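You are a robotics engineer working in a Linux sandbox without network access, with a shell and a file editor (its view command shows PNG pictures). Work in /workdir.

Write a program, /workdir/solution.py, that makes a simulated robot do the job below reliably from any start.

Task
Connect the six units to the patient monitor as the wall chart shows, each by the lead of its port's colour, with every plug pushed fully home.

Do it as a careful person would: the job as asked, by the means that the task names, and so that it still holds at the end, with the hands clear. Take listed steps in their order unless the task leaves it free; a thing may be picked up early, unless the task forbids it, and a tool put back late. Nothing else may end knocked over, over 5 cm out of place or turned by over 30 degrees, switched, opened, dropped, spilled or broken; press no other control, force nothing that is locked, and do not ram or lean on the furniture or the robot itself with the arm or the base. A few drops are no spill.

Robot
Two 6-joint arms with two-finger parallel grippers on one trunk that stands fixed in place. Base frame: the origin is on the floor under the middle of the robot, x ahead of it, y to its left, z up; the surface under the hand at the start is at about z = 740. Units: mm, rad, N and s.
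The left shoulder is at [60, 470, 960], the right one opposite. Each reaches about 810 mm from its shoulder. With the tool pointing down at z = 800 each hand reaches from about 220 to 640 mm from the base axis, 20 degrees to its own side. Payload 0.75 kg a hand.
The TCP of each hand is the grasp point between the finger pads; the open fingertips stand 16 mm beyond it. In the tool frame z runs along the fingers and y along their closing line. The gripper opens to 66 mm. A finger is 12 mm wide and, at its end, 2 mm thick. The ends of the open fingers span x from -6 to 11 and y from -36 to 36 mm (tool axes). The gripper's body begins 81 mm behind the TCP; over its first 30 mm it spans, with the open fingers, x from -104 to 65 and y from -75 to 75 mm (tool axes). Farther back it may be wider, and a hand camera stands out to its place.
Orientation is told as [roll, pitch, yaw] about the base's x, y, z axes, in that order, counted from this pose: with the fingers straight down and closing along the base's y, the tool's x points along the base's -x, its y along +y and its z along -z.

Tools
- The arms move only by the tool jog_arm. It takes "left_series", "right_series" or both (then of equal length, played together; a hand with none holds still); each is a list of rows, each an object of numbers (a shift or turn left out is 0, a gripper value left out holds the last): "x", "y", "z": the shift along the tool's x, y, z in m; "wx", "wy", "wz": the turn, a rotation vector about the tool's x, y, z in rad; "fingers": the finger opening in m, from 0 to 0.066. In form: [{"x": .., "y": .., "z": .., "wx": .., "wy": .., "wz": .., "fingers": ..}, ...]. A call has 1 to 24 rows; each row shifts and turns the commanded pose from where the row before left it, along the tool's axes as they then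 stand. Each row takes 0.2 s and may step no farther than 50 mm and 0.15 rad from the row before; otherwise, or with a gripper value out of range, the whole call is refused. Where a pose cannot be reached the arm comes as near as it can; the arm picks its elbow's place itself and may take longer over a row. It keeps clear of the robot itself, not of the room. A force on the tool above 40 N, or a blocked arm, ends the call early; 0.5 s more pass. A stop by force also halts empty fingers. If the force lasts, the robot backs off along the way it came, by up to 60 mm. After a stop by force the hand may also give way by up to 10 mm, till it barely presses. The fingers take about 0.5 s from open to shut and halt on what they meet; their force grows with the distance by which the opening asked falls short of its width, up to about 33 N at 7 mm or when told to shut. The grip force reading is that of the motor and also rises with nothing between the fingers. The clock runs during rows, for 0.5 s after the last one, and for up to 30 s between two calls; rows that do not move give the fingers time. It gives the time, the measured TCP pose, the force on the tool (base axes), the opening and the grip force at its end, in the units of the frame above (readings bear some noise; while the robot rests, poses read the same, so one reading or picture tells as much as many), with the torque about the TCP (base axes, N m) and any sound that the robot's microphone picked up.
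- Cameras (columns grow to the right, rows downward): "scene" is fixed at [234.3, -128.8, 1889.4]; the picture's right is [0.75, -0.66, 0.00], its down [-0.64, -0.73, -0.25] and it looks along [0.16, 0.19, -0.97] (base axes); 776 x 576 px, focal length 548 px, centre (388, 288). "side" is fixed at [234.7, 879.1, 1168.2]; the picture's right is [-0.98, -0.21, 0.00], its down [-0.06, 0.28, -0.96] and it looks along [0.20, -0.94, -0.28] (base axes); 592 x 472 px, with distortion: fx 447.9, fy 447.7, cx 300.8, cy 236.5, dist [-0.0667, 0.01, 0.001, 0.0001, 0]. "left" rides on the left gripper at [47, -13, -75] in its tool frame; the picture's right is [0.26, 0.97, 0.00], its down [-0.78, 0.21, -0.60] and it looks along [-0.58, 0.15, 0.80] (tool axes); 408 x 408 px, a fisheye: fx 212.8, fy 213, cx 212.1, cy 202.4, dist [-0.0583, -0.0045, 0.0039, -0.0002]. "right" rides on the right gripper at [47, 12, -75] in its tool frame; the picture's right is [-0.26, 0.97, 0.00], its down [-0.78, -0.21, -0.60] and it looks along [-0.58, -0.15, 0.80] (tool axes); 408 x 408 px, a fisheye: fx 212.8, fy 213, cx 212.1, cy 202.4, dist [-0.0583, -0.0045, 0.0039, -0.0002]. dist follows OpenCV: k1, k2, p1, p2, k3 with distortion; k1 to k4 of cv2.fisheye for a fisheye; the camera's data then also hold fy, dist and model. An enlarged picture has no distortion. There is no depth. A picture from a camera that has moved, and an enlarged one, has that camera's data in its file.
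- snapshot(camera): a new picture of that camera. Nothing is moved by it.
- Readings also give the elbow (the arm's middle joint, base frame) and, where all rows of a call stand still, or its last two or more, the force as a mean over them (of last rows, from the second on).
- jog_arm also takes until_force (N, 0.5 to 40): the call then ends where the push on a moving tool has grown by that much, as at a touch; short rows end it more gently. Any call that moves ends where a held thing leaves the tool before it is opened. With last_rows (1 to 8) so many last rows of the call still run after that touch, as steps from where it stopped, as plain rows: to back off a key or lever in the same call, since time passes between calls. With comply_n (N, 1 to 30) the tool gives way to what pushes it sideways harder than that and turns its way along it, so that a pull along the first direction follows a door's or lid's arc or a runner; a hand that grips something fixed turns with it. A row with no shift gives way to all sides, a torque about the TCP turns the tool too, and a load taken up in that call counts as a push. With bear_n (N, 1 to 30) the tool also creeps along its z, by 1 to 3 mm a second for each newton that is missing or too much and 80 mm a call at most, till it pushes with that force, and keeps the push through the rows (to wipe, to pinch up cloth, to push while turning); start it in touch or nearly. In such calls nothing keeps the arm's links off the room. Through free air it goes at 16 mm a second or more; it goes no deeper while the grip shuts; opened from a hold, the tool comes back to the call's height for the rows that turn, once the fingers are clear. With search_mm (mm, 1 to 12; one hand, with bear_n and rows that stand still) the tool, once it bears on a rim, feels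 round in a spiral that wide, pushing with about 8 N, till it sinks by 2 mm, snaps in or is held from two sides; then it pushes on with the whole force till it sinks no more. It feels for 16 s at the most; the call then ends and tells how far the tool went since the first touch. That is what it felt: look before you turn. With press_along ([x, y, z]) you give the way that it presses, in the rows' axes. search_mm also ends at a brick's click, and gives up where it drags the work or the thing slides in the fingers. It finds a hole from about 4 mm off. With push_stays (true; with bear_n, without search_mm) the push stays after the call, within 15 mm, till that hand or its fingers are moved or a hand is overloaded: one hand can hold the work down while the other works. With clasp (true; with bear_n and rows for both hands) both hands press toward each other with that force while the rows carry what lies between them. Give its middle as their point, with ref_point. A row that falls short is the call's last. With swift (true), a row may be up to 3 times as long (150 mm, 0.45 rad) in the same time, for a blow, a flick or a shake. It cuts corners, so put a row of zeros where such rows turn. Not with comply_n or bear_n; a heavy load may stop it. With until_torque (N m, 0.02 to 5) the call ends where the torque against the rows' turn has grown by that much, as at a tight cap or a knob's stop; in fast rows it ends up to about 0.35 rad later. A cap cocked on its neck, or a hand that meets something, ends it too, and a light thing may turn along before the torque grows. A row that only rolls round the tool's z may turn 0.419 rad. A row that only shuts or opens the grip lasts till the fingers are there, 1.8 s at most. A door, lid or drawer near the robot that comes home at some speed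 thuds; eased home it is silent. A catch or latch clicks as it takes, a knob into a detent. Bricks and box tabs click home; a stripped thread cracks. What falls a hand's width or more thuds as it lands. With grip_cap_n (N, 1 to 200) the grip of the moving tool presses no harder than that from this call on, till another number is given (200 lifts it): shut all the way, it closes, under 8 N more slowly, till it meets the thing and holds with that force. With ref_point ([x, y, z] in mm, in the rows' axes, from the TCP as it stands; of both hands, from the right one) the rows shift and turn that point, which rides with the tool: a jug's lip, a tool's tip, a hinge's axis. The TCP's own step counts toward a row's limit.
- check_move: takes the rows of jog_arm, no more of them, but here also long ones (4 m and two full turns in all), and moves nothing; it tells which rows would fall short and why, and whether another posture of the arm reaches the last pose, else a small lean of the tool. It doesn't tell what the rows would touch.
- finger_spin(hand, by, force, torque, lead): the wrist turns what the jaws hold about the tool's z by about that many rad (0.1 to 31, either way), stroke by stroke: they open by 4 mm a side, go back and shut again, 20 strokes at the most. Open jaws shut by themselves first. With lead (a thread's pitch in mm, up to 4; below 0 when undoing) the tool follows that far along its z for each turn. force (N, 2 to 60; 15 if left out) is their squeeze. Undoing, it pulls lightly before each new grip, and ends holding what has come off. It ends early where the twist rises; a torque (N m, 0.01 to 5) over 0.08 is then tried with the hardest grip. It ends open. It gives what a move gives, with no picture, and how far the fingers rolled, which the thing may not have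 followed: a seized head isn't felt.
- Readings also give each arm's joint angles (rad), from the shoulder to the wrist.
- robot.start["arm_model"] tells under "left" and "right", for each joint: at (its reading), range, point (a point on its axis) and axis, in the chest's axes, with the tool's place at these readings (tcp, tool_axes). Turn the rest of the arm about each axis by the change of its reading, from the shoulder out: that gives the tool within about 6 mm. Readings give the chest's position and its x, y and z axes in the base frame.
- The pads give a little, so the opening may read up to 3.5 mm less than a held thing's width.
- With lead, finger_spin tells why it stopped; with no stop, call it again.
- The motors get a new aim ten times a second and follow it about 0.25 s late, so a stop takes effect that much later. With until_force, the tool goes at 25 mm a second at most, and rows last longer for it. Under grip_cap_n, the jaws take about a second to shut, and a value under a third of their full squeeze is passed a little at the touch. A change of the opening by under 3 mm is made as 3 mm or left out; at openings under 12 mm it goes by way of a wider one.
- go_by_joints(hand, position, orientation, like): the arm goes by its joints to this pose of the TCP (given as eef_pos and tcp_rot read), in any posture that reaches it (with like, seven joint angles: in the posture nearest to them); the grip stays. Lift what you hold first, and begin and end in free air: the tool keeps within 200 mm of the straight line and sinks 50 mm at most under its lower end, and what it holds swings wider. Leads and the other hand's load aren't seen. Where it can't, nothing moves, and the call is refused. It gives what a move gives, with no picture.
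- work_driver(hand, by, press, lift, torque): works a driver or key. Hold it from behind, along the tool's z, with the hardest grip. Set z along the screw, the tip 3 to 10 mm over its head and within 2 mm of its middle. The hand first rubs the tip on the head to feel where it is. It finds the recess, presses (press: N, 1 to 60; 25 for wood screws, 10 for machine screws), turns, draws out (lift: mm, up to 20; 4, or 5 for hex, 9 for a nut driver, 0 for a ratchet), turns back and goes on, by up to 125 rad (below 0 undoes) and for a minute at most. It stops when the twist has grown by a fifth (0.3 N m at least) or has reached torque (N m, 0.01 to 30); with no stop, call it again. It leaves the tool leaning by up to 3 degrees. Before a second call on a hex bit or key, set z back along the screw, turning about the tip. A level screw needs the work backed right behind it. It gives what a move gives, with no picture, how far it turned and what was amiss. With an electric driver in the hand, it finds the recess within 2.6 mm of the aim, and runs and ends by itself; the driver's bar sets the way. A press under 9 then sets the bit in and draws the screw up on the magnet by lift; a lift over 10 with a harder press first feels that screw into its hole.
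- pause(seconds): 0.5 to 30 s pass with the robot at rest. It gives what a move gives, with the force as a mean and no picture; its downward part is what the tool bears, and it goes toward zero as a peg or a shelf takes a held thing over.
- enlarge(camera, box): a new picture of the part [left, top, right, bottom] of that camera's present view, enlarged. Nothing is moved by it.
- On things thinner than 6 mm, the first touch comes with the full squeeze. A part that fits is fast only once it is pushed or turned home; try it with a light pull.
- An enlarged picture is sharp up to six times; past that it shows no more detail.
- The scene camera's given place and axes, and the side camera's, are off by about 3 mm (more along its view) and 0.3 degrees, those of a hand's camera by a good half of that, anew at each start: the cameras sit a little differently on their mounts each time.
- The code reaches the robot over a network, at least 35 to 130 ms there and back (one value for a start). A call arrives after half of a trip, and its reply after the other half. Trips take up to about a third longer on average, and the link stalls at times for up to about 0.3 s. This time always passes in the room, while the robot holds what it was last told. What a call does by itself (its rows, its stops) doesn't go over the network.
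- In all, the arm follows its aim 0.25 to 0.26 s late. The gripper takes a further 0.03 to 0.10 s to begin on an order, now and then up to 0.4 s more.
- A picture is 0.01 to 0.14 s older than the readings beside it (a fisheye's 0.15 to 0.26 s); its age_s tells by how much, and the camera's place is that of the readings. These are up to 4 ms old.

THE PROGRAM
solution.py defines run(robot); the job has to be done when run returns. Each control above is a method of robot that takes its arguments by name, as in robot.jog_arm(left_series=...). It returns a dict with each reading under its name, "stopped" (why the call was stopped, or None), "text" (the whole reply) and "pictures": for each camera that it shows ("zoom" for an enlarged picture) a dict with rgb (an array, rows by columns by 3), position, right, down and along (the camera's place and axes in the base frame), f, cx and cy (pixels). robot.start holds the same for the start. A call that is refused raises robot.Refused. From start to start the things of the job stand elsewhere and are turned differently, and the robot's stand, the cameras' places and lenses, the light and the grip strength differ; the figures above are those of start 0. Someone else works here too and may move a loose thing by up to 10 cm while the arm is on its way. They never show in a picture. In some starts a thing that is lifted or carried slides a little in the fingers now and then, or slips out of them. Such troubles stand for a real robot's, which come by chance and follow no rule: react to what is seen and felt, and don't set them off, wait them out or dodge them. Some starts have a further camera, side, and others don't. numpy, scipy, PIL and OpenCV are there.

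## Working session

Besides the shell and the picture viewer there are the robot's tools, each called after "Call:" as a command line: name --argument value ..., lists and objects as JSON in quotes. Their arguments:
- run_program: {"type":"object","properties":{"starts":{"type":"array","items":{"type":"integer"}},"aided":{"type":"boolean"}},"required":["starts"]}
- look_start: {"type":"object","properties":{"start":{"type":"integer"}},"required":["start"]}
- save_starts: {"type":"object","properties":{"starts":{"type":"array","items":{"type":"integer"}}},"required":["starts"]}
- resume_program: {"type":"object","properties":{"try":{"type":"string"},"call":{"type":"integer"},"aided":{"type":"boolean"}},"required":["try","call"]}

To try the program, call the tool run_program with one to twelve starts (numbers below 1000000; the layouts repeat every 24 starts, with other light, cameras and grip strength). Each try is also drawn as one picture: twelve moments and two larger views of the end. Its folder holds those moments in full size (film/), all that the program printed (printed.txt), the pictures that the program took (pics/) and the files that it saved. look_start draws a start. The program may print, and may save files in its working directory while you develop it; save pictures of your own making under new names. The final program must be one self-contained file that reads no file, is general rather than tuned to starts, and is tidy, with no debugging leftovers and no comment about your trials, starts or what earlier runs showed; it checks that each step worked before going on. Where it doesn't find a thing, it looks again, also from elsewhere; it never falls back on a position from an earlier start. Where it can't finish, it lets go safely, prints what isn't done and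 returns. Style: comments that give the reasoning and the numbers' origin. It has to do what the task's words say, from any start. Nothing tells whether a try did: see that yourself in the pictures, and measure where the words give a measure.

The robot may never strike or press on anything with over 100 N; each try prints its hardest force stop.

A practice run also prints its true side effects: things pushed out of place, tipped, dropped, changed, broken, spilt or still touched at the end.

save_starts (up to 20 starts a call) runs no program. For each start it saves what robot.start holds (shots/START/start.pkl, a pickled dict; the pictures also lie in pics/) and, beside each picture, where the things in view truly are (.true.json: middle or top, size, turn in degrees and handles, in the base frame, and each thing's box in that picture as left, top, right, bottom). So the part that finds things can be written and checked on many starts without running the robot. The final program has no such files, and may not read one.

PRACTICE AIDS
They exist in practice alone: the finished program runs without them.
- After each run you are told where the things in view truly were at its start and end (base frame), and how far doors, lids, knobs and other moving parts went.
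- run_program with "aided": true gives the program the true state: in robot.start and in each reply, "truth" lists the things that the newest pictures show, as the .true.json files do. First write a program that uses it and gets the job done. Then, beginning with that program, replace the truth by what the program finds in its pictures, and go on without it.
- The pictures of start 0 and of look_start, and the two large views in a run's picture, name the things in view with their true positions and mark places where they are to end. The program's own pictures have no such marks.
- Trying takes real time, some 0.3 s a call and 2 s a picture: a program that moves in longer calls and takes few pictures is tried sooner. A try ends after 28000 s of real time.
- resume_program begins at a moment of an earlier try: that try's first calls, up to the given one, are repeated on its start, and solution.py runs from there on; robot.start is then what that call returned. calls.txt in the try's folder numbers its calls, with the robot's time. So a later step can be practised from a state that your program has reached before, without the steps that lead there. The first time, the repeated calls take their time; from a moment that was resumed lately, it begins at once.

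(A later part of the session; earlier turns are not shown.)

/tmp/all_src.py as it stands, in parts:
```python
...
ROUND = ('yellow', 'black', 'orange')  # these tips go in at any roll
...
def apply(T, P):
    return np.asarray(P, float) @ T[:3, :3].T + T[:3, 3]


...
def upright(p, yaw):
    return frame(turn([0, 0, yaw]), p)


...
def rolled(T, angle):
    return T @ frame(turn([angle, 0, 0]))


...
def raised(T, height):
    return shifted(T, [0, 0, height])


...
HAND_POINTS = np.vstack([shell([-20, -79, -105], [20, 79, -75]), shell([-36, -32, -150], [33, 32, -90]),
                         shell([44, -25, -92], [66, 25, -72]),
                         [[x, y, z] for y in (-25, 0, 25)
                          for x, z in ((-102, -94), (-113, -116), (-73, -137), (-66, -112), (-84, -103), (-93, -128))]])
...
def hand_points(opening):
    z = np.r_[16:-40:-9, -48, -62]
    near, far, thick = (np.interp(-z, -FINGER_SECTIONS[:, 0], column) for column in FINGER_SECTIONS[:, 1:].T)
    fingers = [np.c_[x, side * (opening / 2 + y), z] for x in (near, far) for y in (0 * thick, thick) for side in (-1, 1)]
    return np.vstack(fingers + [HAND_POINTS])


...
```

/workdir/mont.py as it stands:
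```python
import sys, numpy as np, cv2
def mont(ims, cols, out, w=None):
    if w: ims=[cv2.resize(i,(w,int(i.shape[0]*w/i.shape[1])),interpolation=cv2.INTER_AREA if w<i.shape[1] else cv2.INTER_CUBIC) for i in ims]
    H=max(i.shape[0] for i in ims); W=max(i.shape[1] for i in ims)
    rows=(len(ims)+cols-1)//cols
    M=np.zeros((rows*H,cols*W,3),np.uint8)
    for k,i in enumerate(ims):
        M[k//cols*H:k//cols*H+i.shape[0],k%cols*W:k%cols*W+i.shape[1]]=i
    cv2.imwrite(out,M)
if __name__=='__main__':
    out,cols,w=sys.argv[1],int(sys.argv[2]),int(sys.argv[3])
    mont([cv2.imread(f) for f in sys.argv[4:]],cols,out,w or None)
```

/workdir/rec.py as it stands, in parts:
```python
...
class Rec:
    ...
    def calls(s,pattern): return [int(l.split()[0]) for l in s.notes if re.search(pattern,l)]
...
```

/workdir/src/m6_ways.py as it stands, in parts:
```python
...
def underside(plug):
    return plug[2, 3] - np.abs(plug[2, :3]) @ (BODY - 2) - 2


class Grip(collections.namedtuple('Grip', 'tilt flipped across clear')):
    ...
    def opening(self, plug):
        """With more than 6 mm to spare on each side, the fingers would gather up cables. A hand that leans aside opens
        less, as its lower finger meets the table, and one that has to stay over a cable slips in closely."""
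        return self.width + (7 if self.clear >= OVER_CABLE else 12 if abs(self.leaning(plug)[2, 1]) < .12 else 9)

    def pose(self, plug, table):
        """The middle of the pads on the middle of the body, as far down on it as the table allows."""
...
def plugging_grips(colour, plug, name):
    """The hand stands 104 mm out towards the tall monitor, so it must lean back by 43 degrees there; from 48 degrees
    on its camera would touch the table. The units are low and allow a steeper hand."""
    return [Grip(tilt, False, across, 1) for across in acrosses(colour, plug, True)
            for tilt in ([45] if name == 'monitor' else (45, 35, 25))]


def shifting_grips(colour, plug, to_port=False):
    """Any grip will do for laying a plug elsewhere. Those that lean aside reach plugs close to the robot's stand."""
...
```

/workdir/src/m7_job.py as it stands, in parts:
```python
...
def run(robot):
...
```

```bash
cd /workdir && cat exp/e11.py; cat exp/common.py; cat rec.py; cat t61.py; cat t43.py; cat build.py
```

```text
def main(robot):
    fresh=robot.start['time']<1
    B=Job(robot) if fresh else again(robot)
    B.proud=getattr(B,'proud',set());B.colours=getattr(B,'sequence',None) or B.colours
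    try:
        if fresh: B.prepare()
        if B.survey is None: B.insist(B.find_leads);B.todo=True
        if getattr(B,'todo',0):
            for c in sorted(B.draped): B.insist(B.draw_off,c)
            B.insist(B.unlink)
            B.back_up_devices();B.sort_leads();B.todo=False
        B.connect_all()
        for y in (300,0,-300)[::int(B.busy.side)]: B.overlook(y)
        B.finish()
    except Abort: pass
    finally: print('home',len(B.home),B.proud)
def prepare(robot):
    B=Job(robot)
    for a in B.arms: a.command(PARK)
    for a in B.arms:
        B.calibrate(a);B.park(a)
    for a in B.arms:
        B.use(a);B.find_units(a)
    save(B);return B
def say(A,P,col,tag):
    note(tag,eul(inv(P)@along(A.pose@A.held,14+TIP[col])).round(1),'F',(P[:3,:3].T@A.force).round(0),A.opening,*extra(A.reply))
def raw(A,rows,**k):
    A.read(ROBOT.jog_arm(**{A.hand+'_series':rows},**k));A.aim=A.readings.copy()
def watch(P,start=0,cam='side'):
    c=pickle.load(open('/workdir/shots/%d/start.pkl'%start,'rb'))['pictures'][cam]
    X=apply(inv(camera_pose(c)),apply(P,[-10,0,0]));u,v=X[:2]/X[2]*c['f']+[c['cx'],c['cy']]
    ROBOT.enlarge(camera=cam,box=[int(u-49),int(v-39),int(u+49),int(v+39)])
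def upto(B,col,name):
    plugs=sorted(B.locate(col),key=lambda T:T[0,3])
    for plug in plugs[::-1 if name=='monitor' else 1]:
        way=B.way_in(col,plug,name)
        if way: break
    A=way[0];B.pick(col,plug,*way);B.inspect(A,col);B.carry(A,col,*B.approach(A,A.held,col,name));B.inspect(A,col);B.sight_port(A,col,name);save(B);return A
def again(robot):
    """the saved state that belongs to the moment this run resumes at"""
    import glob
    best=None
    for f in sorted(glob.glob('/workdir/runs/*/state_*.key')):
        k=pickle.load(open(f,'rb'))
        d=abs(k[0]-robot.start['time'])+np.abs(np.array(k[1])-robot.start['left_eef_pos']-np.array(robot.start['right_eef_pos'])).sum()
        if best is None or d<=best[0]: best=d,f
    f=best[1];print('restored',f[14:],'%.1f'%best[0]);return restore(f.split('/')[-2],int(f.split('_')[-1][:-4]))
"""offline access to a run: Rec(run).view(call) / .state(call) with the classes of src/"""
import sys,pickle,glob,re,copy,cv2,numpy as np
from mont import mont
src=''.join(re.sub(r'^from (\w+) import \*\n+','',open(f).read(),flags=re.M)+'\n' for f in sorted(glob.glob('/workdir/src/m*.py'))+['/workdir/exp/log.py'])
open('/tmp/all_src.py','w').write(src);exec(compile(src,'/tmp/all_src.py','exec'))
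def note(*a): pass
class U(pickle.Unpickler):
    def persistent_load(s,p): return globals().get(p,Trouble)
class Rec:
    def __init__(s,run):
        s.dir=f'/workdir/runs/{run}';s.log=pickle.load(open(s.dir+'/log.pkl','rb'))
        m=re.search(r'restored (\S+)/state_(\d+)',open(s.dir+'/printed.txt').read());s.base=int(m.group(2)) if m else 0
        s.states={int(f.split('_')[-1][:-4]):f for f in glob.glob(s.dir+'/state_*.pkl')}
        if m: s.states.setdefault(s.base,f'/workdir/runs/{m.group(1)}/state_{s.base}.pkl')
        s.notes=[l.rstrip('\n') for l in open(s.dir+'/notes.txt')]
    def calls(s,pattern): return [int(l.split()[0]) for l in s.notes if re.search(pattern,l)]
    def state(s,n):
        B=U(open(s.states[max([k for k in s.states if k<=n] or [min(s.states)])],'rb')).load()
        for k,v in dict(rounds=collections.Counter(),on_top=set(B.draped)).items(): B.__dict__.setdefault(k,v)
        return B
    def colour(s,n): return [l.split()[2] for l in s.notes if re.match(r'\d+ (WAY|ROUND)',l) and int(l.split()[0])<=n][-1]
    def at(s,n):
        B=s.state(n);r=[r for _,_,r in s.log[:n-s.base+1] if 'left_eef_pos' in r][-1]
        for a in B.arms: a.read(r)
        return B
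    def picture(s,n):
        p=dict(list(s.log[n-s.base][2]['pictures'].values())[0])
        if p['rgb'] is None:
            fs=sorted(glob.glob(s.dir+'/pics/*.png'),key=lambda f:int(f.split('/')[-1].split('_')[0]))
            after=sum(len(r.get('pictures',{})) for _,_,r in s.log[n-s.base:]);p['rgb']=cv2.imread(fs[-after])[:,:,::-1]
        if p['rgb'].ndim<3: p['rgb']=cv2.imdecode(p['rgb'],1)
        return p
    def view(s,n,B=None):
        B=B or s.at(n);return View(s.picture(n),B.arms[s.log[n-s.base][1]['camera']=='right'])
def draw(view,fit=None,text='',w=408,gamma=.7,P=None):
    im=(255*np.clip(view.rgb[:,:,::-1]/220,0,1)**gamma).astype(np.uint8);k=w/im.shape[1];im=cv2.resize(im,None,fx=k,fy=k,interpolation=cv2.INTER_CUBIC)
    dot=lambda p,c:cv2.circle(im,tuple(np.clip((np.array(p)+.5)*k*8-4,-9999,99999).astype(int).tolist()),int(8*max(1,k*.7)),c,-1,cv2.LINE_AA,3)
    if fit is not None and hasattr(fit,'debug'):
        Q,edges,normals,good,seen=fit.debug
        for p,e,n,g,s in zip(view.project(apply(fit.pose,Q)),edges,normals,good,seen):
            dot(p,(255,128,0) if not s else (0,255,0) if g and abs((p-e)@n)<1.5 else (255,0,255))
    for p in [] if P is None else view.project(P): dot(p,(255,255,0))
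    im=im[::-1,::-1].copy();cv2.putText(im,text,(4,16),0,.5,(0,0,0),3);cv2.putText(im,text,(4,16),0,.5,(0,255,255),1);return im
from rec import *
for d in sorted(glob.glob('runs/04[2-3]*')):
    R=Rec(d[5:]);n=R.calls('ORDER')
    if n:
        B=R.at(n[0]);old=B.colours;B.sort_leads()
        if B.draped or tuple(old)!=tuple(B.colours): print(d,B.draped,[c[:3] for c in old],[c[:3] for c in B.colours])
from rec import *
import time
def show(B,w):
    F=inv(B.floor());return w and (w.arm.hand,np.round(w.grip).astype(int).tolist(),'' if w.spot is None else eul(F@w.spot)[[0,1,5]].round().astype(int).tolist(),'pivot' if w.then else '' if w.spot is None else 'RELEASE')
def load(run,n,c):
    R=Rec(run);B=R.at(n);B.strayed=getattr(B,'strayed',{});B.tugs=getattr(B,'tugs',collections.Counter())
    s=max(i for i,(m,k,r) in enumerate(R.log[:n+1]) if m=='snapshot');B.survey=R.view(s,R.at(s))
    L=[l.replace('[',' ').replace(']',' ').replace(',',' ').split() for l in R.notes];n0=max(k for k in R.states if k<=n)
    fs=sorted([m for m in L if m[1]=='fit' and m[2]==c and n0<=int(m[0])<=n],key=lambda m:-float(m[4]))
    P=[]
    for m in fs:
        T=fromeul(np.array(m[5:11],float))
        if len(P)<2-len(B.seats(c)) and all(norm((T-U)[:2,3])>15 for U in P): P.append(T)
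    B.loose[c]=P;return R,B
if __name__=='__main__':
  for run,n,c in eval(sys.argv[1]):
    R,B=load(run,n,c);F=inv(B.floor());pairs=B.pairs(c,B.loose[c])
    hooked=B.strayed[c] and c not in SHORT and not B.seats(c);print(run,n,c,'hooked',hooked)
    for plug,name in pairs:
        t=time.time();w=hooked and B.way_by_pivot(c,plug,name,beyond=440) or B.way(c,plug,name)
        print('  ',name,eul(F@plug)[[0,1,5]].round(),'under' if B.under_cables(plug[:3,3],15) else '',[a.hand for a in B.takers(c,name)],*(show(B,w) or ['NONE']),'%.0fs'%(time.time()-t),flush=True)
"""python3 build.py            -> final solution.py
   python3 build.py EXP        -> src + exp/log.py + exp/EXP.py (EXP defines main(robot))"""
import sys,re,glob
files=sorted(glob.glob('src/m*.py'))
if len(sys.argv)>1: files+=['exp/log.py']+['exp/%s.py'%e for e in sys.argv[1:]]
out=''
for f in files:
    s=open(f).read()
    s=re.sub(r'^from (\w+) import \*\n+','',s,flags=re.M)
    if len(sys.argv)==1: s=re.sub(r'^.*# DEV\n','',s,flags=re.M)
    out+=s.rstrip('\n')+'\n\n\n'
open('solution.py','w').write(out.rstrip('\n')+'\n')
compile(out,'solution.py','exec')
print(len(out.split('\n')),'lines')
```

```bash
cd /workdir && export OMP_NUM_THREADS=1 && cat > t65.py <<'E'
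from rec import *
for roll in (0,20,30,45,58,62,70,90):
    plug=rolled(upright([400,0,0],0),np.radians(roll));plug=raised(plug,740-underside(plug))
    out=[]
    for g in plugging_grips('green',plug,'green')+shifting_grips('green',plug):
        if g.flipped: continue
        T=g.pose(plug,740);h=apply(T,HAND_POINTS)[:,2].min()-740;f=apply(T,hand_points(g.opening(plug)))[:,2].min()-740
        if h<12: out.append((g.tilt,round(g.across+roll),g.clear,round(h,1),round(f,1)))
    print(roll,[tuple(float(x) for x in o) for o in out])
E
python3 t65.py
```

```text
0 []
20 []
30 [(45.0, 30.0, 6.5, 11.5, -2.8)]
45 [(45.0, 38.0, 1.0, 3.6, -2.8), (45.0, 38.0, 6.5, 3.0, -2.8)]
58 [(45.0, 45.0, 1.0, -6.5, -6.5), (35.0, 45.0, 1.0, 1.6, -2.8), (25.0, 45.0, 1.0, 8.3, -2.8), (45.0, 38.0, 1.0, 4.1, -2.8), (20.0, 45.0, 6.5, 10.3, -2.8), (45.0, 45.0, 6.5, -7.2, -7.2), (-25.0, 45.0, 6.5, 4.6, -2.8), (45.0, 38.0, 6.5, 3.4, -2.8)]
62 [(45.0, 45.0, 1.0, -6.3, -6.3), (35.0, 45.0, 1.0, 1.8, -2.8), (25.0, 45.0, 1.0, 8.4, -2.8), (45.0, 38.0, 1.0, 4.1, -2.8), (20.0, 45.0, 6.5, 10.4, -2.8), (45.0, 45.0, 6.5, -7.0, -7.0), (-25.0, 45.0, 6.5, 4.7, -2.8), (45.0, 38.0, 6.5, 3.5, -2.8)]
70 [(45.0, 45.0, 1.0, -6.1, -6.1), (35.0, 45.0, 1.0, 2.0, -2.8), (25.0, 45.0, 1.0, 8.6, -2.8), (20.0, 45.0, 6.5, 10.6, -2.8), (45.0, 45.0, 6.5, -6.8, -6.8), (-25.0, 45.0, 6.5, 4.9, -2.8), (45.0, 38.0, 6.5, 3.6, -2.8)]
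90 []
```

```bash
cd /workdir && sed -n 1,140p src/m2_vision.py; cat nt.sh; cat mo.py; ls runs | tr '\n' ' '
```

```text
from m1_geom import *

# ---------------------------------------------------------------- pictures
# A finger as two convex pieces in the tool frame, y counted outward from its pad.
FINGER = (np.array([[0, 0, 15], [10, 0, 15.5], [0, 2, 15], [10, 2, 15.5], [-21, 6, -54], [20, 5.5, -37],
                    [23, 20, -38], [-15, 20, -54], [20, 7, -60]]),
          np.array([[x, y, z] for y in (6.5, 34)
                    for x, z in ((20, -37), (28, -43), (32, -54), (28, -81), (-20, -81), (-20, -56))]))
FINGER_PLANES = [ConvexHull(piece).equations for piece in FINGER]
# Hue of each lead in degrees, and how far light and camera may shift it.
HUE = {'red': (4, 11), 'orange': (24, 10), 'yellow': (48, 12), 'green': (125, 35), 'blue': (219, 22)}
WHITE = np.array([1.03, 1, .95])  # the tint of the monitor's face that these hues go with


def camera_pose(picture):
    axes = np.c_[picture['right'], picture['down'], picture['along']]
    return frame(Rotation.from_matrix(axes).as_matrix(), picture['position'])


class View:
    """A hand camera's picture, placed by the arm's joints and calibration rather than by the given pose."""

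    def __init__(self, picture, arm):
        self.arm, self.readings, self.opening = arm, arm.readings.copy(), arm.opening
        self.rgb = np.float32(np.minimum(picture['rgb'] * arm.gains, 255 * arm.gains.min()))  # glare stays white
        self.size = np.array(self.rgb.shape[1::-1])
        self.f = np.array([picture['f'], picture.get('fy', picture['f'])])
        self.c = np.array([picture['cx'], picture['cy']])
        self.k = picture['dist'] if picture.get('model') == 'fisheye' else None
        self.place()

    def place(self):
        self.tool = forward(self.arm.hand, self.readings + self.arm.offsets)
        self.pose = self.tool @ self.arm.mount
        self.eye = self.pose[:3, 3]

    def bend(self, angle):
        return np.polyval([*self.k[::-1], 1], np.minimum(angle, 1.4) ** 2)

    def project(self, P):
        X = (P - self.eye) @ self.pose[:3, :3]
        if self.k is None:
            return X[..., :2] / np.maximum(X[..., 2:], 1e-3) * self.f + self.c
        angle = np.arctan2(norm(X[..., :2]), X[..., 2])
        return unit(X[..., :2]) * (angle * self.bend(angle))[..., None] * self.f + self.c

    def rays(self, uv):
        m = (uv - self.c) / self.f
        z = np.ones_like(m[..., :1])
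        if self.k is not None:
            angle = radius = norm(m)[..., None]
            for _ in range(6):
                angle = radius / self.bend(angle)
            m, z = unit(m) * np.sin(angle), np.cos(angle)
        return unit(np.concatenate([m, z], -1)) @ self.pose[:3, :3].T

    def on_level(self, uv, z):
        d = self.rays(uv)
        return self.eye + d * (z - self.eye[2]) / np.minimum(d[..., 2:], -1e-3)

    def inside(self, uv, margin=0):
        """Within the picture and within the lens's circle, which ends 1 rad off the axis."""
        radius = norm((uv - self.c) / self.f)
        return ((uv >= margin) & (uv <= self.size - 1 - margin)).all(-1) & (radius < (1.5 if self.k is None else .93))

    def behind_fingers(self, uv, margin=2.5):
        d = self.rays(uv) @ self.tool[:3, :3]
        hit = np.zeros(d.shape[:-1], bool)
        for side, planes in itertools.product((-1, 1), FINGER_PLANES):
            eye = self.arm.mount[:3, 3] * [1, side, 1] - [0, self.opening / 2, 0]
            rate = (d * [1, side, 1]) @ planes[:, :3].T
            t = (margin - planes[:, :3] @ eye - planes[:, 3]) / np.where(np.abs(rate) < 1e-9, 1e-9, rate)
            hit |= np.where(rate < 0, t, 0).max(-1) < np.where(rate > 0, t, 1e9).min(-1)
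        return hit

    def sample(self, uv, image):
        flat = np.clip(uv, -9, 9999).astype(np.float32).reshape(-1, uv.shape[-2], 2)
        values = np.concatenate([cv2.remap(image, part, None, cv2.INTER_LINEAR, borderMode=cv2.BORDER_REPLICATE)
                                 for part in np.array_split(flat, len(flat) // 30000 + 1)])
        return values.reshape(uv.shape[:-1] + image.shape[2:])

    def balance(self, P, share):
        """Takes a share of the camera's colour cast out of this and all later views; P are mostly white points."""
        uv = self.project(P)
        whites = self.sample(uv, self.rgb)[self.inside(uv) & ~self.behind_fingers(uv)]
        if len(whites) > len(P) / 2:
            cast = (np.median(whites, 0) + 1) / WHITE
            change = (cast.mean() / cast) ** share
            self.arm.gains, self.rgb = self.arm.gains * change, self.rgb * np.float32(change)

    def cover(self, P, colour, black=.5):
        """How far each point is seen in a lead's colour. Against the table, which fills most views, black is half as
        bright; a glossy top two thirds."""
        rgb = self.sample(self.project(P), self.rgb)
        if colour == 'black':
            return ramp(rgb.max(-1) / np.percentile(self.rgb.max(-1), 70), black, black - .15) * pale(rgb)
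        return likeness(rgb, colour)

    def clutter(self, P, own=None):
        """How far any lead covers each point. The own lead, which is about to move, counts less, and a point out of
        sight counts a little."""
        uv = self.project(P)
        covered = np.max([self.cover(P, colour) * (.3 if colour == own else 1) for colour in COLOURS], 0)
        return np.where(self.inside(uv) & ~self.behind_fingers(uv), covered, .05)


def ramp(x, low, high):
    return np.clip((x - low) / (high - low), 0, 1)


def likeness(rgb, colour):
    hsv = cv2.cvtColor(np.ascontiguousarray(rgb, np.float32).reshape(-1, 1, 3), cv2.COLOR_RGB2HSV).reshape(rgb.shape)
    hue, width = HUE[colour]
    off = np.abs((hsv[..., 0] - hue + 180) % 360 - 180) / width
    saturation = hsv[..., 1] * hsv[..., 2] / (hsv[..., 2] + 12)  # grain makes dark pixels look saturated
    least = .38 if colour in ('orange', 'yellow') else .25       # the table is a pale tint of these two
    return ramp(off, 1.3, .7) * ramp(saturation, least, least + .18)


def pale(rgb):
    return ramp(np.ptp(rgb, axis=-1) / (rgb.max(-1) + 10), .35, .25)


def darker(a, b):
    return ramp(np.log((b.mean(-1) + 8) / (a.mean(-1) + 8)), 0, .45)


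def dark_edge(inner, outer):
    return darker(inner, outer) * pale(outer)


def plate_edge(colour):
    if colour == 'black':  # the other plates are dark too, but their channels differ by over 0.3 of the face's white
        return lambda inner, outer: dark_edge(inner, outer) * ramp(np.ptp(inner, axis=-1) / (outer.mean(-1) + 5), .25, .16)
    return lambda inner, outer: (ramp(likeness(inner, colour) - likeness(outer, colour), 0, 1) * pale(outer)
                                 * (outer.mean(-1) > inner.min(-1)))


def plug_edge(colour, faint=False):
    """With faint, any step in brightness counts in part: a held plug is seen against plates of its own colour and
#!/bin/bash
# nt.sh RUN from to [extra grep -v pattern]
awk -v a=$2 -v b=${3:-99999} '$1>=a && $1<=b' runs/$1/notes.txt | grep -v "  gap \|saved\|skew\|grip off${4:+\\|$4}" | sed 's/\[ */[/g; s/ *\]/]/g; s/\. / /g; s/\.\]/]/g; s/  */ /g' | cut -c1-170
"""mo.py k "RUN:(from,to)" ...: mosaic plan (bench frame) of all hand pictures between calls"""
from rec import *
def mosaic(R,a,b,k=1.3,ys=(540,-540),xs=(60,-320)):
    B=R.at(b);F=B.floor()
    y,x=np.meshgrid(np.arange(ys[0],ys[1],-1/k),np.arange(xs[0],xs[1],-1/k));P=apply(F,np.stack([x,y,-3+0*x],-1))
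    out=np.zeros(P.shape);best=np.zeros(P.shape[:2])
    for n in range(a,b+1):
        m,kw,r=R.log[n]
        if m not in('snapshot','enlarge'): continue
        v=R.view(n);uv=v.project(P)
        du=np.gradient(uv,axis=0);dv=np.gradient(uv,axis=1);res=np.abs(du[...,0]*dv[...,1]-du[...,1]*dv[...,0])
        res*=v.inside(uv)*~v.behind_fingers(uv)
        use=res>best;out[use]=v.sample(uv,v.rgb)[use];best[use]=res[use]
    im=(255*np.clip(out[:,:,::-1]/np.percentile(out,97),0,1)**.8).astype(np.uint8)
    cv2.putText(im,'%s %d-%d'%(R.dir[-12:],a,b),(4,14),0,.5,(0,0,0),3);cv2.putText(im,'%s %d-%d'%(R.dir[-12:],a,b),(4,14),0,.5,(0,255,255),1);return im
def first(R):
    s=[i for i,(n,k,r) in enumerate(R.log) if n=='snapshot'];e=s[4]
    while R.log[e+1][0]=='enlarge': e+=1
    return s[0],e
if __name__=='__main__':
    ims=[];k=float(sys.argv[1]);cols=int(sys.argv[2])
    for a in sys.argv[3:]:
        run,cs=a.split(':');R=Rec(run)
        for c in eval(cs) if cs else [first(R)]:
            ims.append(mosaic(R,c[0],c[1],k,*([(c[2]+250,c[2]-250)] if len(c)>2 else [])))
    mont(ims,cols,'v/a.png')
002_start1 004_start0 005_start0 006_start0 006_start17 007_start0 008_start0 009_start0 010_start0 010_start5 011_start0 011_start3 011_start8 012_start0 013_start0 013_start8 014_start0 015_start0 016_start0 017_start0 018_start0 019_start0 020_start0 021_start0 022_start0 023_start0 024_start0 025_start0 026_start0 027_start1 027_start10 027_start11 027_start12 027_start2 027_start3 027_start4 027_start5 027_start6 027_start7 027_start8 027_start9 028_start7 029_start1 030_start1 031_start0 031_start1 031_start5 031_start8 032_start0 032_start1 032_start5 032_start8 033_start0 033_start1 033_start10 033_start2 033_start5 033_start8 034_start0 035_start0 036_start0 036_start1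 036_start10 036_start2 036_start3 036_start4 036_start5 036_start8 037_start4 038_start8 039_start24 039_start26 039_start27 039_start28 039_start30 039_start31 039_start32 039_start33 039_start37 039_start39 039_start41 039_start42 040_start57 040_start59 040_start60 040_start62 040_start63 040_start64 040_start65 040_start67 040_start68 040_start69 040_start70 040_start71 041_start72 041_start74 041_start75 041_start76 041_start78 041_start79 041_start80 041_start81 041_start85 041_start89 041_start90 041_start95 042_start102 042_start106 042_start107 042_start108 042_start110 042_start111 042_start112 042_start115 042_start116 042_start117 042_start118 042_start97 043_start120 043_start122 043_start123 043_start126 043_start129 043_start133 043_start134 043_start137 043_start139 043_start141 043_start142 043_start143 044_start134 044_start142 044_start2 044_start26 044_start33 044_start62 044_start70 044_start9 045_start0 045_start141 045_start142 045_start17 045_start2 045_start3 045_start4 045_start6 045_start62 045_start70 045_start8 045_start9 046_start146 046_start147 046_start150 046_start153 046_start157 046_start158 046_start159 046_start161 046_start166 046_start167 046_start170 046_start190 
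```

```bash
cd /workdir && export OMP_NUM_THREADS=1 && python3 mo.py 0.85 2 046_start167: 046_start159: 046_start157: 046_start161: 046_start150: 046_start153: 046_start146: 046_start158:
```

```text
(no output)
```

View /workdir/v/a.png

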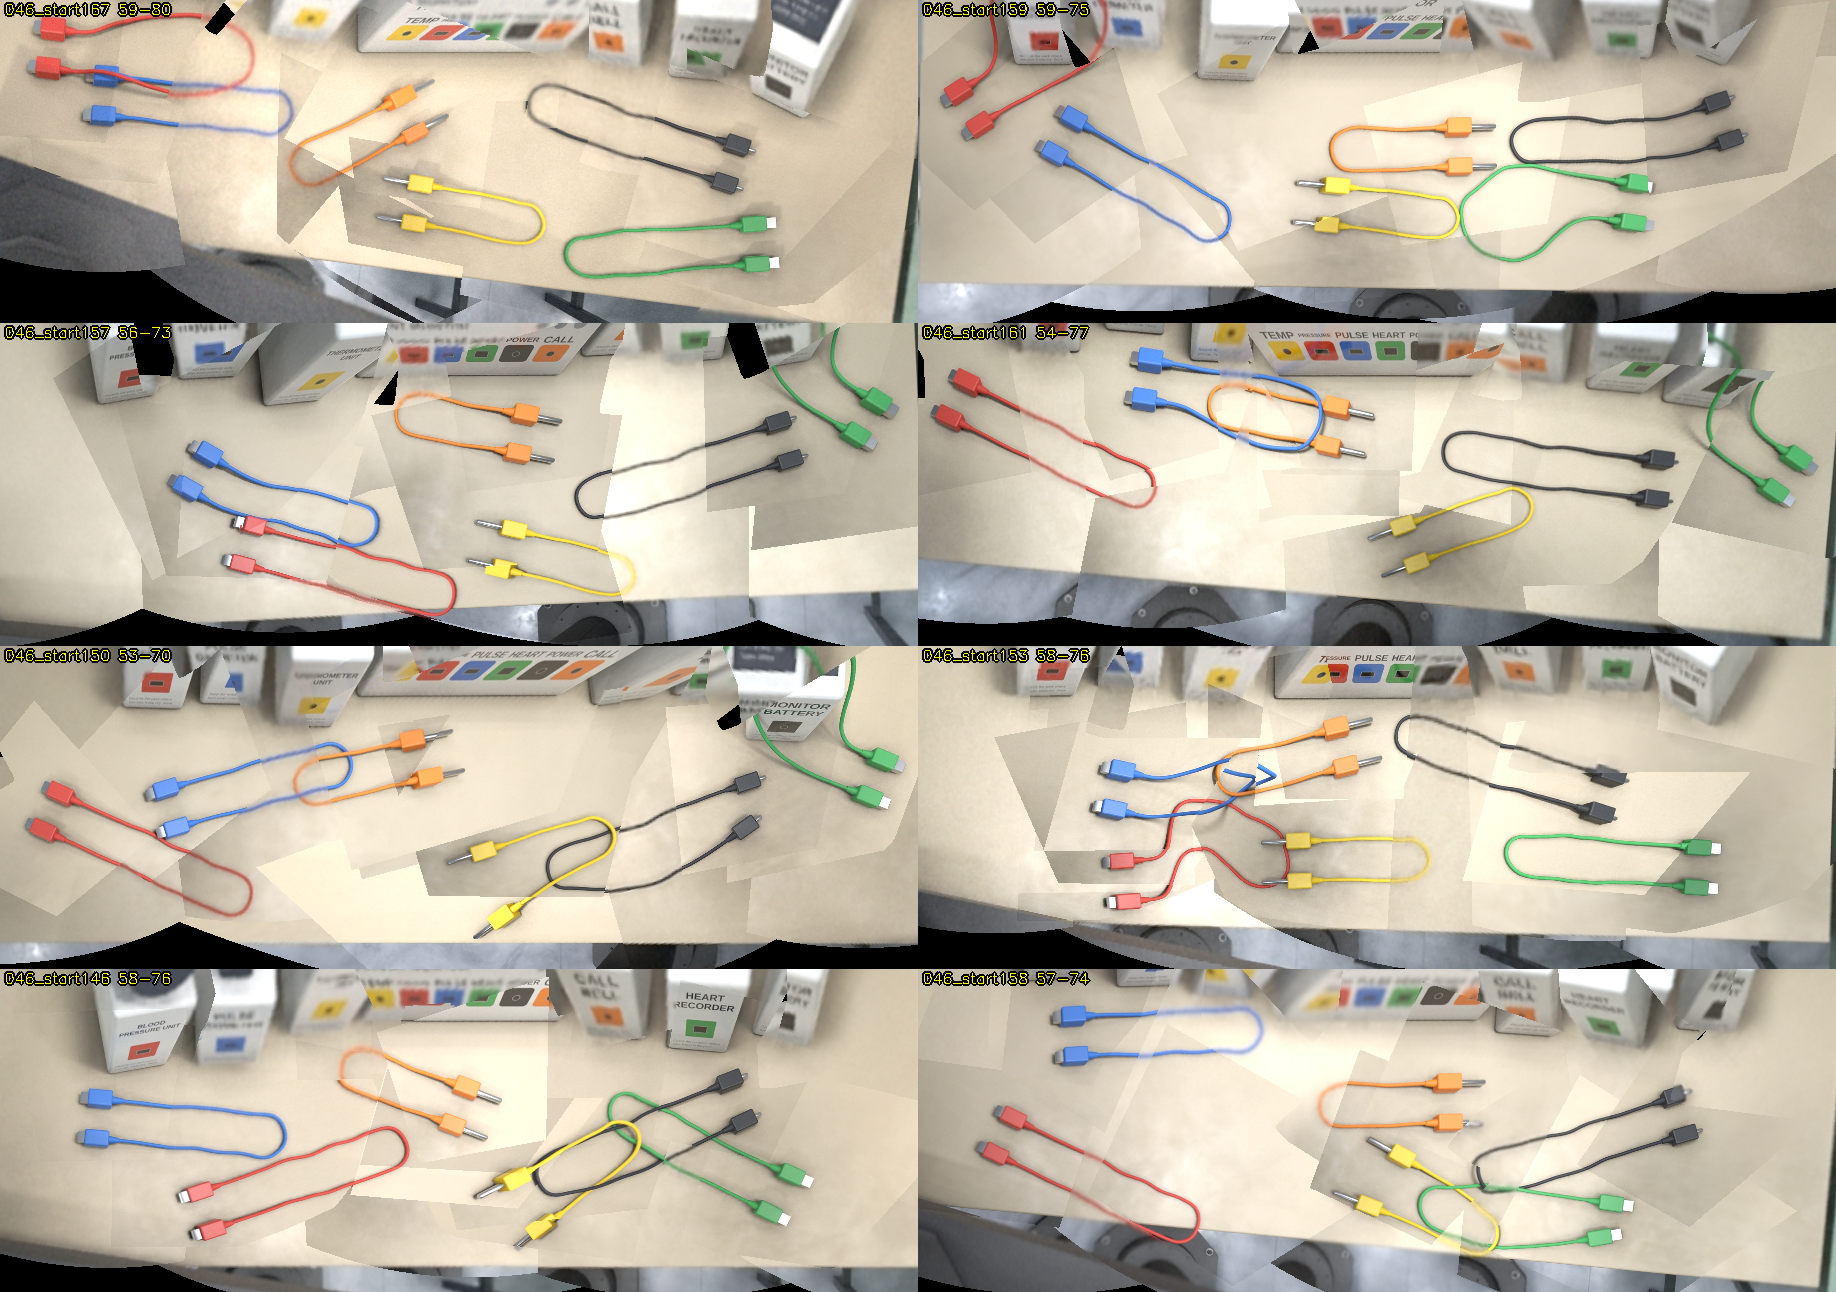

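```bash
cd /workdir && export OMP_NUM_THREADS=1 && for r in 046_start167 046_start159 046_start157 046_start161 046_start150 043_start143 043_start137 043_start133 043_start126 042_start111 042_start102; do echo "== $r"; grep -E "ROUND .* (off|aloft)|ORDER|harm|pieces" runs/$r/notes.txt | cut -c1-220; done; cat ev.sh
```

```text
== 046_start167
86 pieces yellow [5866, 0, 0, 0]
91 pieces orange [6038, 0, 0, 0]
188 harm {'yel>ora': 2.0, 'red>blu': 1.9, 'red>ora': 1.0, 'blu>ora': 2.0, 'gre>bla': 1.8, 'ora>yel': 1.0}
188 ORDER ('orange', 'yellow', 'black', 'green', 'blue', 'red')
== 046_start159
79 ROUND red off [525. 518. 749.   1.  -1. 114.] left [20.  1.  0.  6.] [407. 536.  74.]
101 pieces yellow [4582, 0, 0]
106 pieces orange [4424, 0, 0]
197 harm {'yel>ora': 0.0, 'red>blu': 4.0, 'blu>red': 8.0, 'blu>yel': 0.7, 'gre>ora': 3.0, 'bla>gre': 1.0, 'bla>ora': 2.0, 'ora>yel': 0.4}
197 ORDER ('yellow', 'orange', 'green', 'black', 'red', 'blue')
== 046_start157
76 ROUND green off [ 479. -447.  747.   -3.    0. -117.] right [20.  0.  0.  6.] [ 359. -458.  -77.]
97 pieces yellow [5746, 0, 0]
105 pieces orange [5969, 1407, 47, 29]
107 ROUND orange aloft [423. -54. 746.  -4.  -1. -97.] right [20.  1.  0.  6.] [ 382. -222.  -85.]
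204 harm {'yel>ora': 6.0, 'red>blu': 2.0, 'blu>red': 2.0, 'gre>bla': 3.0, 'bla>gre': 4.0, 'gre>ora': 1.0, 'bla>ora': 2.0, 'ora>yel': 0.1}
204 ORDER ('orange', 'yellow', 'green', 'black', 'blue', 'red')
== 046_start161
80 ROUND green off [ 395. -608.  745.   -2.    0. -125.] right [20.  0.  0.  6.] [ 276. -596.  -85.]
102 pieces yellow [5409, 0, 0, 0]
112 pieces orange [2640, 2523, 72, 15]
114 ROUND orange aloft [ 419.  -62.  743.   -4.   -1. -104.] right [20.  1.  0.  6.] [ 350. -327.  -91.]
241 harm {'yel>ora': 5.6, 'red>blu': 2.0, 'gre>bla': 3.7, 'bla>gre': 6.8, 'gre>ora': 2.0, 'bla>ora': 2.1}
241 ORDER ('orange', 'yellow', 'blue', 'red', 'green', 'black')
== 046_start150
73 ROUND green off [ 398. -393.  747.   -4.    0. -115.] right [20.  0.  0.  6.] [ 279. -373.  -75.]
94 pieces yellow [4620, 0]
100 pieces orange [3297, 1888, 0]
102 ROUND orange aloft [399. 144. 746.  -2.   1. -81.] left [20.  0.  0.  6.] [ 336. -105.  -92.]
200 harm {'yel>ora': 6.0, 'red>blu': 2.2, 'red>ora': 1.0, 'blu>ora': 1.0, 'gre>bla': 3.0, 'bla>gre': 4.2, 'gre>ora': 1.0, 'bla>ora': 2.0}
200 ORDER ('orange', 'yellow', 'green', 'black', 'blue', 'red')
== 043_start143
177 harm {'yel>ora': 2.0, 'red>blu': 1.9, 'red>ora': 1.0, 'blu>ora': 2.0, 'gre>bla': 1.6, 'ora>yel': 0.7}
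177 ORDER ('orange', 'yellow', 'black', 'green', 'blue', 'red')
== 043_start137
80 ROUND green off [ 396. -608.  746.   -3.    0. -126.] right [20.  0.  0.  6.] [ 276. -597.  -86.]
203 harm {'yel>ora': 2.0, 'red>blu': 2.0, 'red>ora': 1.7, 'blu>ora': 3.0, 'gre>bla': 2.0, 'bla>gre': 1.5}
203 ORDER ('orange', 'yellow', 'blue', 'red', 'black', 'green')
== 043_start133
74 ROUND green off [ 478. -446.  747.   -2.   -1. -117.] right [20.  0.  0.  6.] [ 358. -457.  -77.]
165 harm {'yel>ora': 0.6, 'red>blu': 2.0, 'blu>red': 2.0, 'gre>bla': 4.0, 'gre>ora': 2.0, 'bla>gre': 1.5, 'bla>ora': 2.0}
165 ORDER ('orange', 'yellow', 'black', 'green', 'blue', 'red')
== 043_start126
73 ROUND green off [ 399. -392.  748.   -3.    1. -115.] right [20.  0.  0.  6.] [ 279. -373.  -75.]
169 harm {'yel>ora': 2.0, 'red>blu': 2.2, 'red>ora': 1.4, 'blu>ora': 2.0, 'gre>bla': 2.9, 'bla>gre': 1.5}
169 ORDER ('orange', 'yellow', 'black', 'green', 'blue', 'red')
== 042_start111
77 ROUND red off [526. 517. 748.   2.  -1. 114.] left [20.  1.  0.  6.] [407. 535.  74.]
186 harm {'yel>ora': 0.0, 'red>blu': 4.0, 'blu>yel': 0.6, 'blu>red': 1.5, 'gre>ora': 3.0, 'bla>gre': 1.1, 'bla>ora': 2.0, 'ora>yel': 0.5}
186 ORDER ('yellow', 'orange', 'green', 'black', 'blue', 'red')
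== 042_start102
72 ROUND green off [ 401. -393.  743.   -6.    3. -115.] right [20.  0.  0.  6.] [ 281. -372.  -75.]
165 harm {'yel>ora': 2.0, 'red>blu': 2.1, 'red>ora': 1.5, 'blu>ora': 2.0, 'gre>bla': 3.0, 'bla>gre': 1.5}
165 ORDER ('orange', 'yellow', 'black', 'green', 'blue', 'red')
#!/bin/bash
./nt.sh $1 $2 ${3:-99999} | grep "WAY\|ROUND\|TROUBLE\|FURTHER\|HOME\|STUCK\|MISSED\|AGAIN\|TUG\|ASKEW\|RESEAT\|ORDER${4:+\\|$4}" | sed 's/the \(left\|right\) arm was stopped: //; s/ roll 0$//' | cut -c1-125
```

```bash
cd /workdir && export OMP_NUM_THREADS=1 && python3 - <<'E'
from rec import *
import subprocess
args=[]
for r,y in (('046_start159',330),('042_start111',330),('046_start157',-330),('043_start133',-330),('046_start161',-330),('043_start137',-330),('046_start150',-330),('043_start126',-330)):
    R=Rec(r);n=R.calls('ROUND .* off')[0]
    s=[i for i,(m,k,_) in enumerate(R.log) if m=='snapshot' and i>n][0];e=s
    while R.log[e+1][0]=='enlarge': e+=1
    args.append('%s:[(%d,%d,%d)]'%(r,s,e,y))
print(args)
subprocess.run(['python3','mo.py','0.9','4']+args)
E
```

```text
['046_start159:[(94,96,330)]', '042_start111:[(92,94,330)]', '046_start157:[(90,92,-330)]', '043_start133:[(89,91,-330)]', '046_start161:[(96,97,-330)]', '043_start137:[(95,97,-330)]', '046_start150:[(88,89,-330)]', '043_start126:[(87,89,-330)]']
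```

View /workdir/v/a.png

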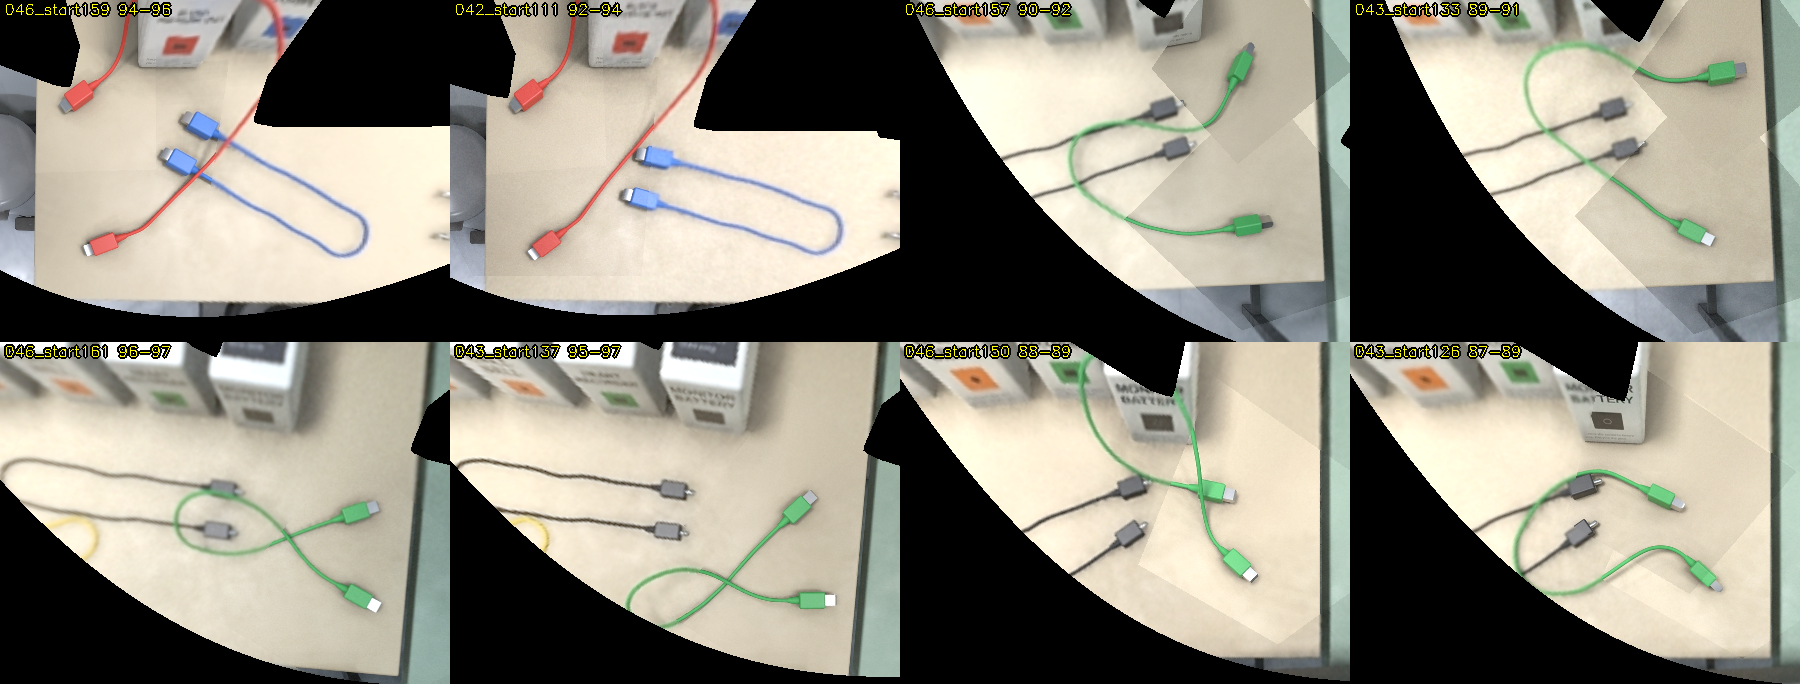

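```bash
cd /workdir && export OMP_NUM_THREADS=1 && python3 - <<'E'
from rec import *
import subprocess
args=[]
for r,y,cs in (('046_start159',300,'red|blue'),('042_start111',300,'red|blue'),('040_start63',300,'red|blue')):
    R=Rec(r);ns=R.calls(r'(WAY|ROUND|TUG) (%s) (?!off)'%cs);seen=[]
    for n in ns:
        s=[i for i,(m,k,_) in enumerate(R.log) if m=='snapshot' and i<=n][-1];e=s
        while R.log[e+1][0]=='enlarge': e+=1
        if (s,e,y) not in seen: seen.append((s,e,y))
    seen=(seen+[seen[-1]]*5)[:5]
    args.append('%s:%s'%(r,seen))
print(args)
subprocess.run(['python3','mo.py','0.75','5']+args)
E
for r in 046_start159 042_start111 040_start63; do echo == $r; ./ev.sh $r 0 | grep "red\|blue" | head -16; done
```

```text
['046_start159:[(783, 785, 300), (846, 848, 300), (880, 881, 300), (919, 920, 300), (936, 936, 300)]', '042_start111:[(546, 547, 300), (579, 580, 300), (613, 615, 300), (657, 658, 300), (657, 658, 300)]', '040_start63:[(603, 604, 300), (635, 636, 300), (670, 671, 300), (715, 716, 300), (715, 716, 300)]']
== 046_start159
79 ROUND red off [525 518 749 1 -1 114] left [20 1 0 6] [407 536 74]
197 ORDER ('yellow', 'orange', 'green', 'black', 'red', 'blue')
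785 ROUND red monitor [573 540 748 2 -1 106] left [0 0 0 6] [507 506 106] pivot
848 WAY red monitor [517 78 752 -0 -12 -29] left [45 0 0 1] 
873 HOME red monitor [10 -0.3 0.1]
881 WAY red red [431 460 748 -0 1 91] left [25 0 0 1] 
906 HOME red red [10.7 0.3 -0.7]
920 WAY blue monitor [516 409 749 0 -1 53] left [45 0 0 1] 
936 TUG blue [516 409 749 0 -1 53] [481 365 748 0 0 50] left [20 0 0 2] [466 266 748 0 0 50]
975 ROUND blue monitor [513 298 745 -64 -1 43] left [-25 1 90 6] [424 311 43] 
978 WAY blue monitor [513 299 749 0 0 42] left [45 0 0 1] 
995 TUG blue [513 299 749 0 0 42] [472 263 748 0 0 30] left [20 0 0 2] [393 276 748 0 0 30]
1026 TROUBLE the blue unit is not ready for its plug
1044 TROUBLE the blue unit is not ready for its plug
1059 TUG blue [337 248 748 0 0 10] [367 288 748 0 0 10] left [45 0 0 2] [465 394 748 0 0 10]
1090 TROUBLE the blue unit is not ready for its plug
== 042_start111
77 ROUND red off [526 517 748 2 -1 114] left [20 1 0 6] [407 535 74]
186 ORDER ('yellow', 'orange', 'green', 'black', 'blue', 'red')
547 WAY blue monitor [481 409 746 3 -3 70] left [45 0 0 1] 
572 HOME blue monitor [10.2 -0.7 0.2]
580 WAY blue blue [430 388 747 -1 -1 77] left [25 0 0 1] 
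606 HOME blue blue [18.2 2.4 -0.2]
615 ROUND red monitor [569 540 749 0 -1 124] left [20 0 0 6] [537 531 84] pivot
650 HOME red monitor [10.4 -0.5 -0]
658 WAY red red [439 501 748 -2 -1 84] left [25 0 0 1] 
687 HOME red red [10.8 0.5 0.4]
== 040_start63
156 ORDER ('yellow', 'orange', 'green', 'black', 'blue', 'red')
604 WAY blue monitor [520 415 746 -0 -0 52] left [45 0 0 1] 
628 HOME blue monitor [8.9 -0.6 0.3]
636 WAY blue blue [475 381 746 2 -1 66] left [25 0 0 1] 
663 HOME blue blue [17.3 4.5 -0.5]
671 ROUND red monitor [579 534 749 -0 -1 128] left [0 0 -12 6] [578 526 48] pivot
708 HOME red monitor [8.4 0.1 0.5]
716 WAY red red [479 373 746 7 1 66] left [25 0 0 1] 
739 HOME red red [9.4 0.5 0.9]
```

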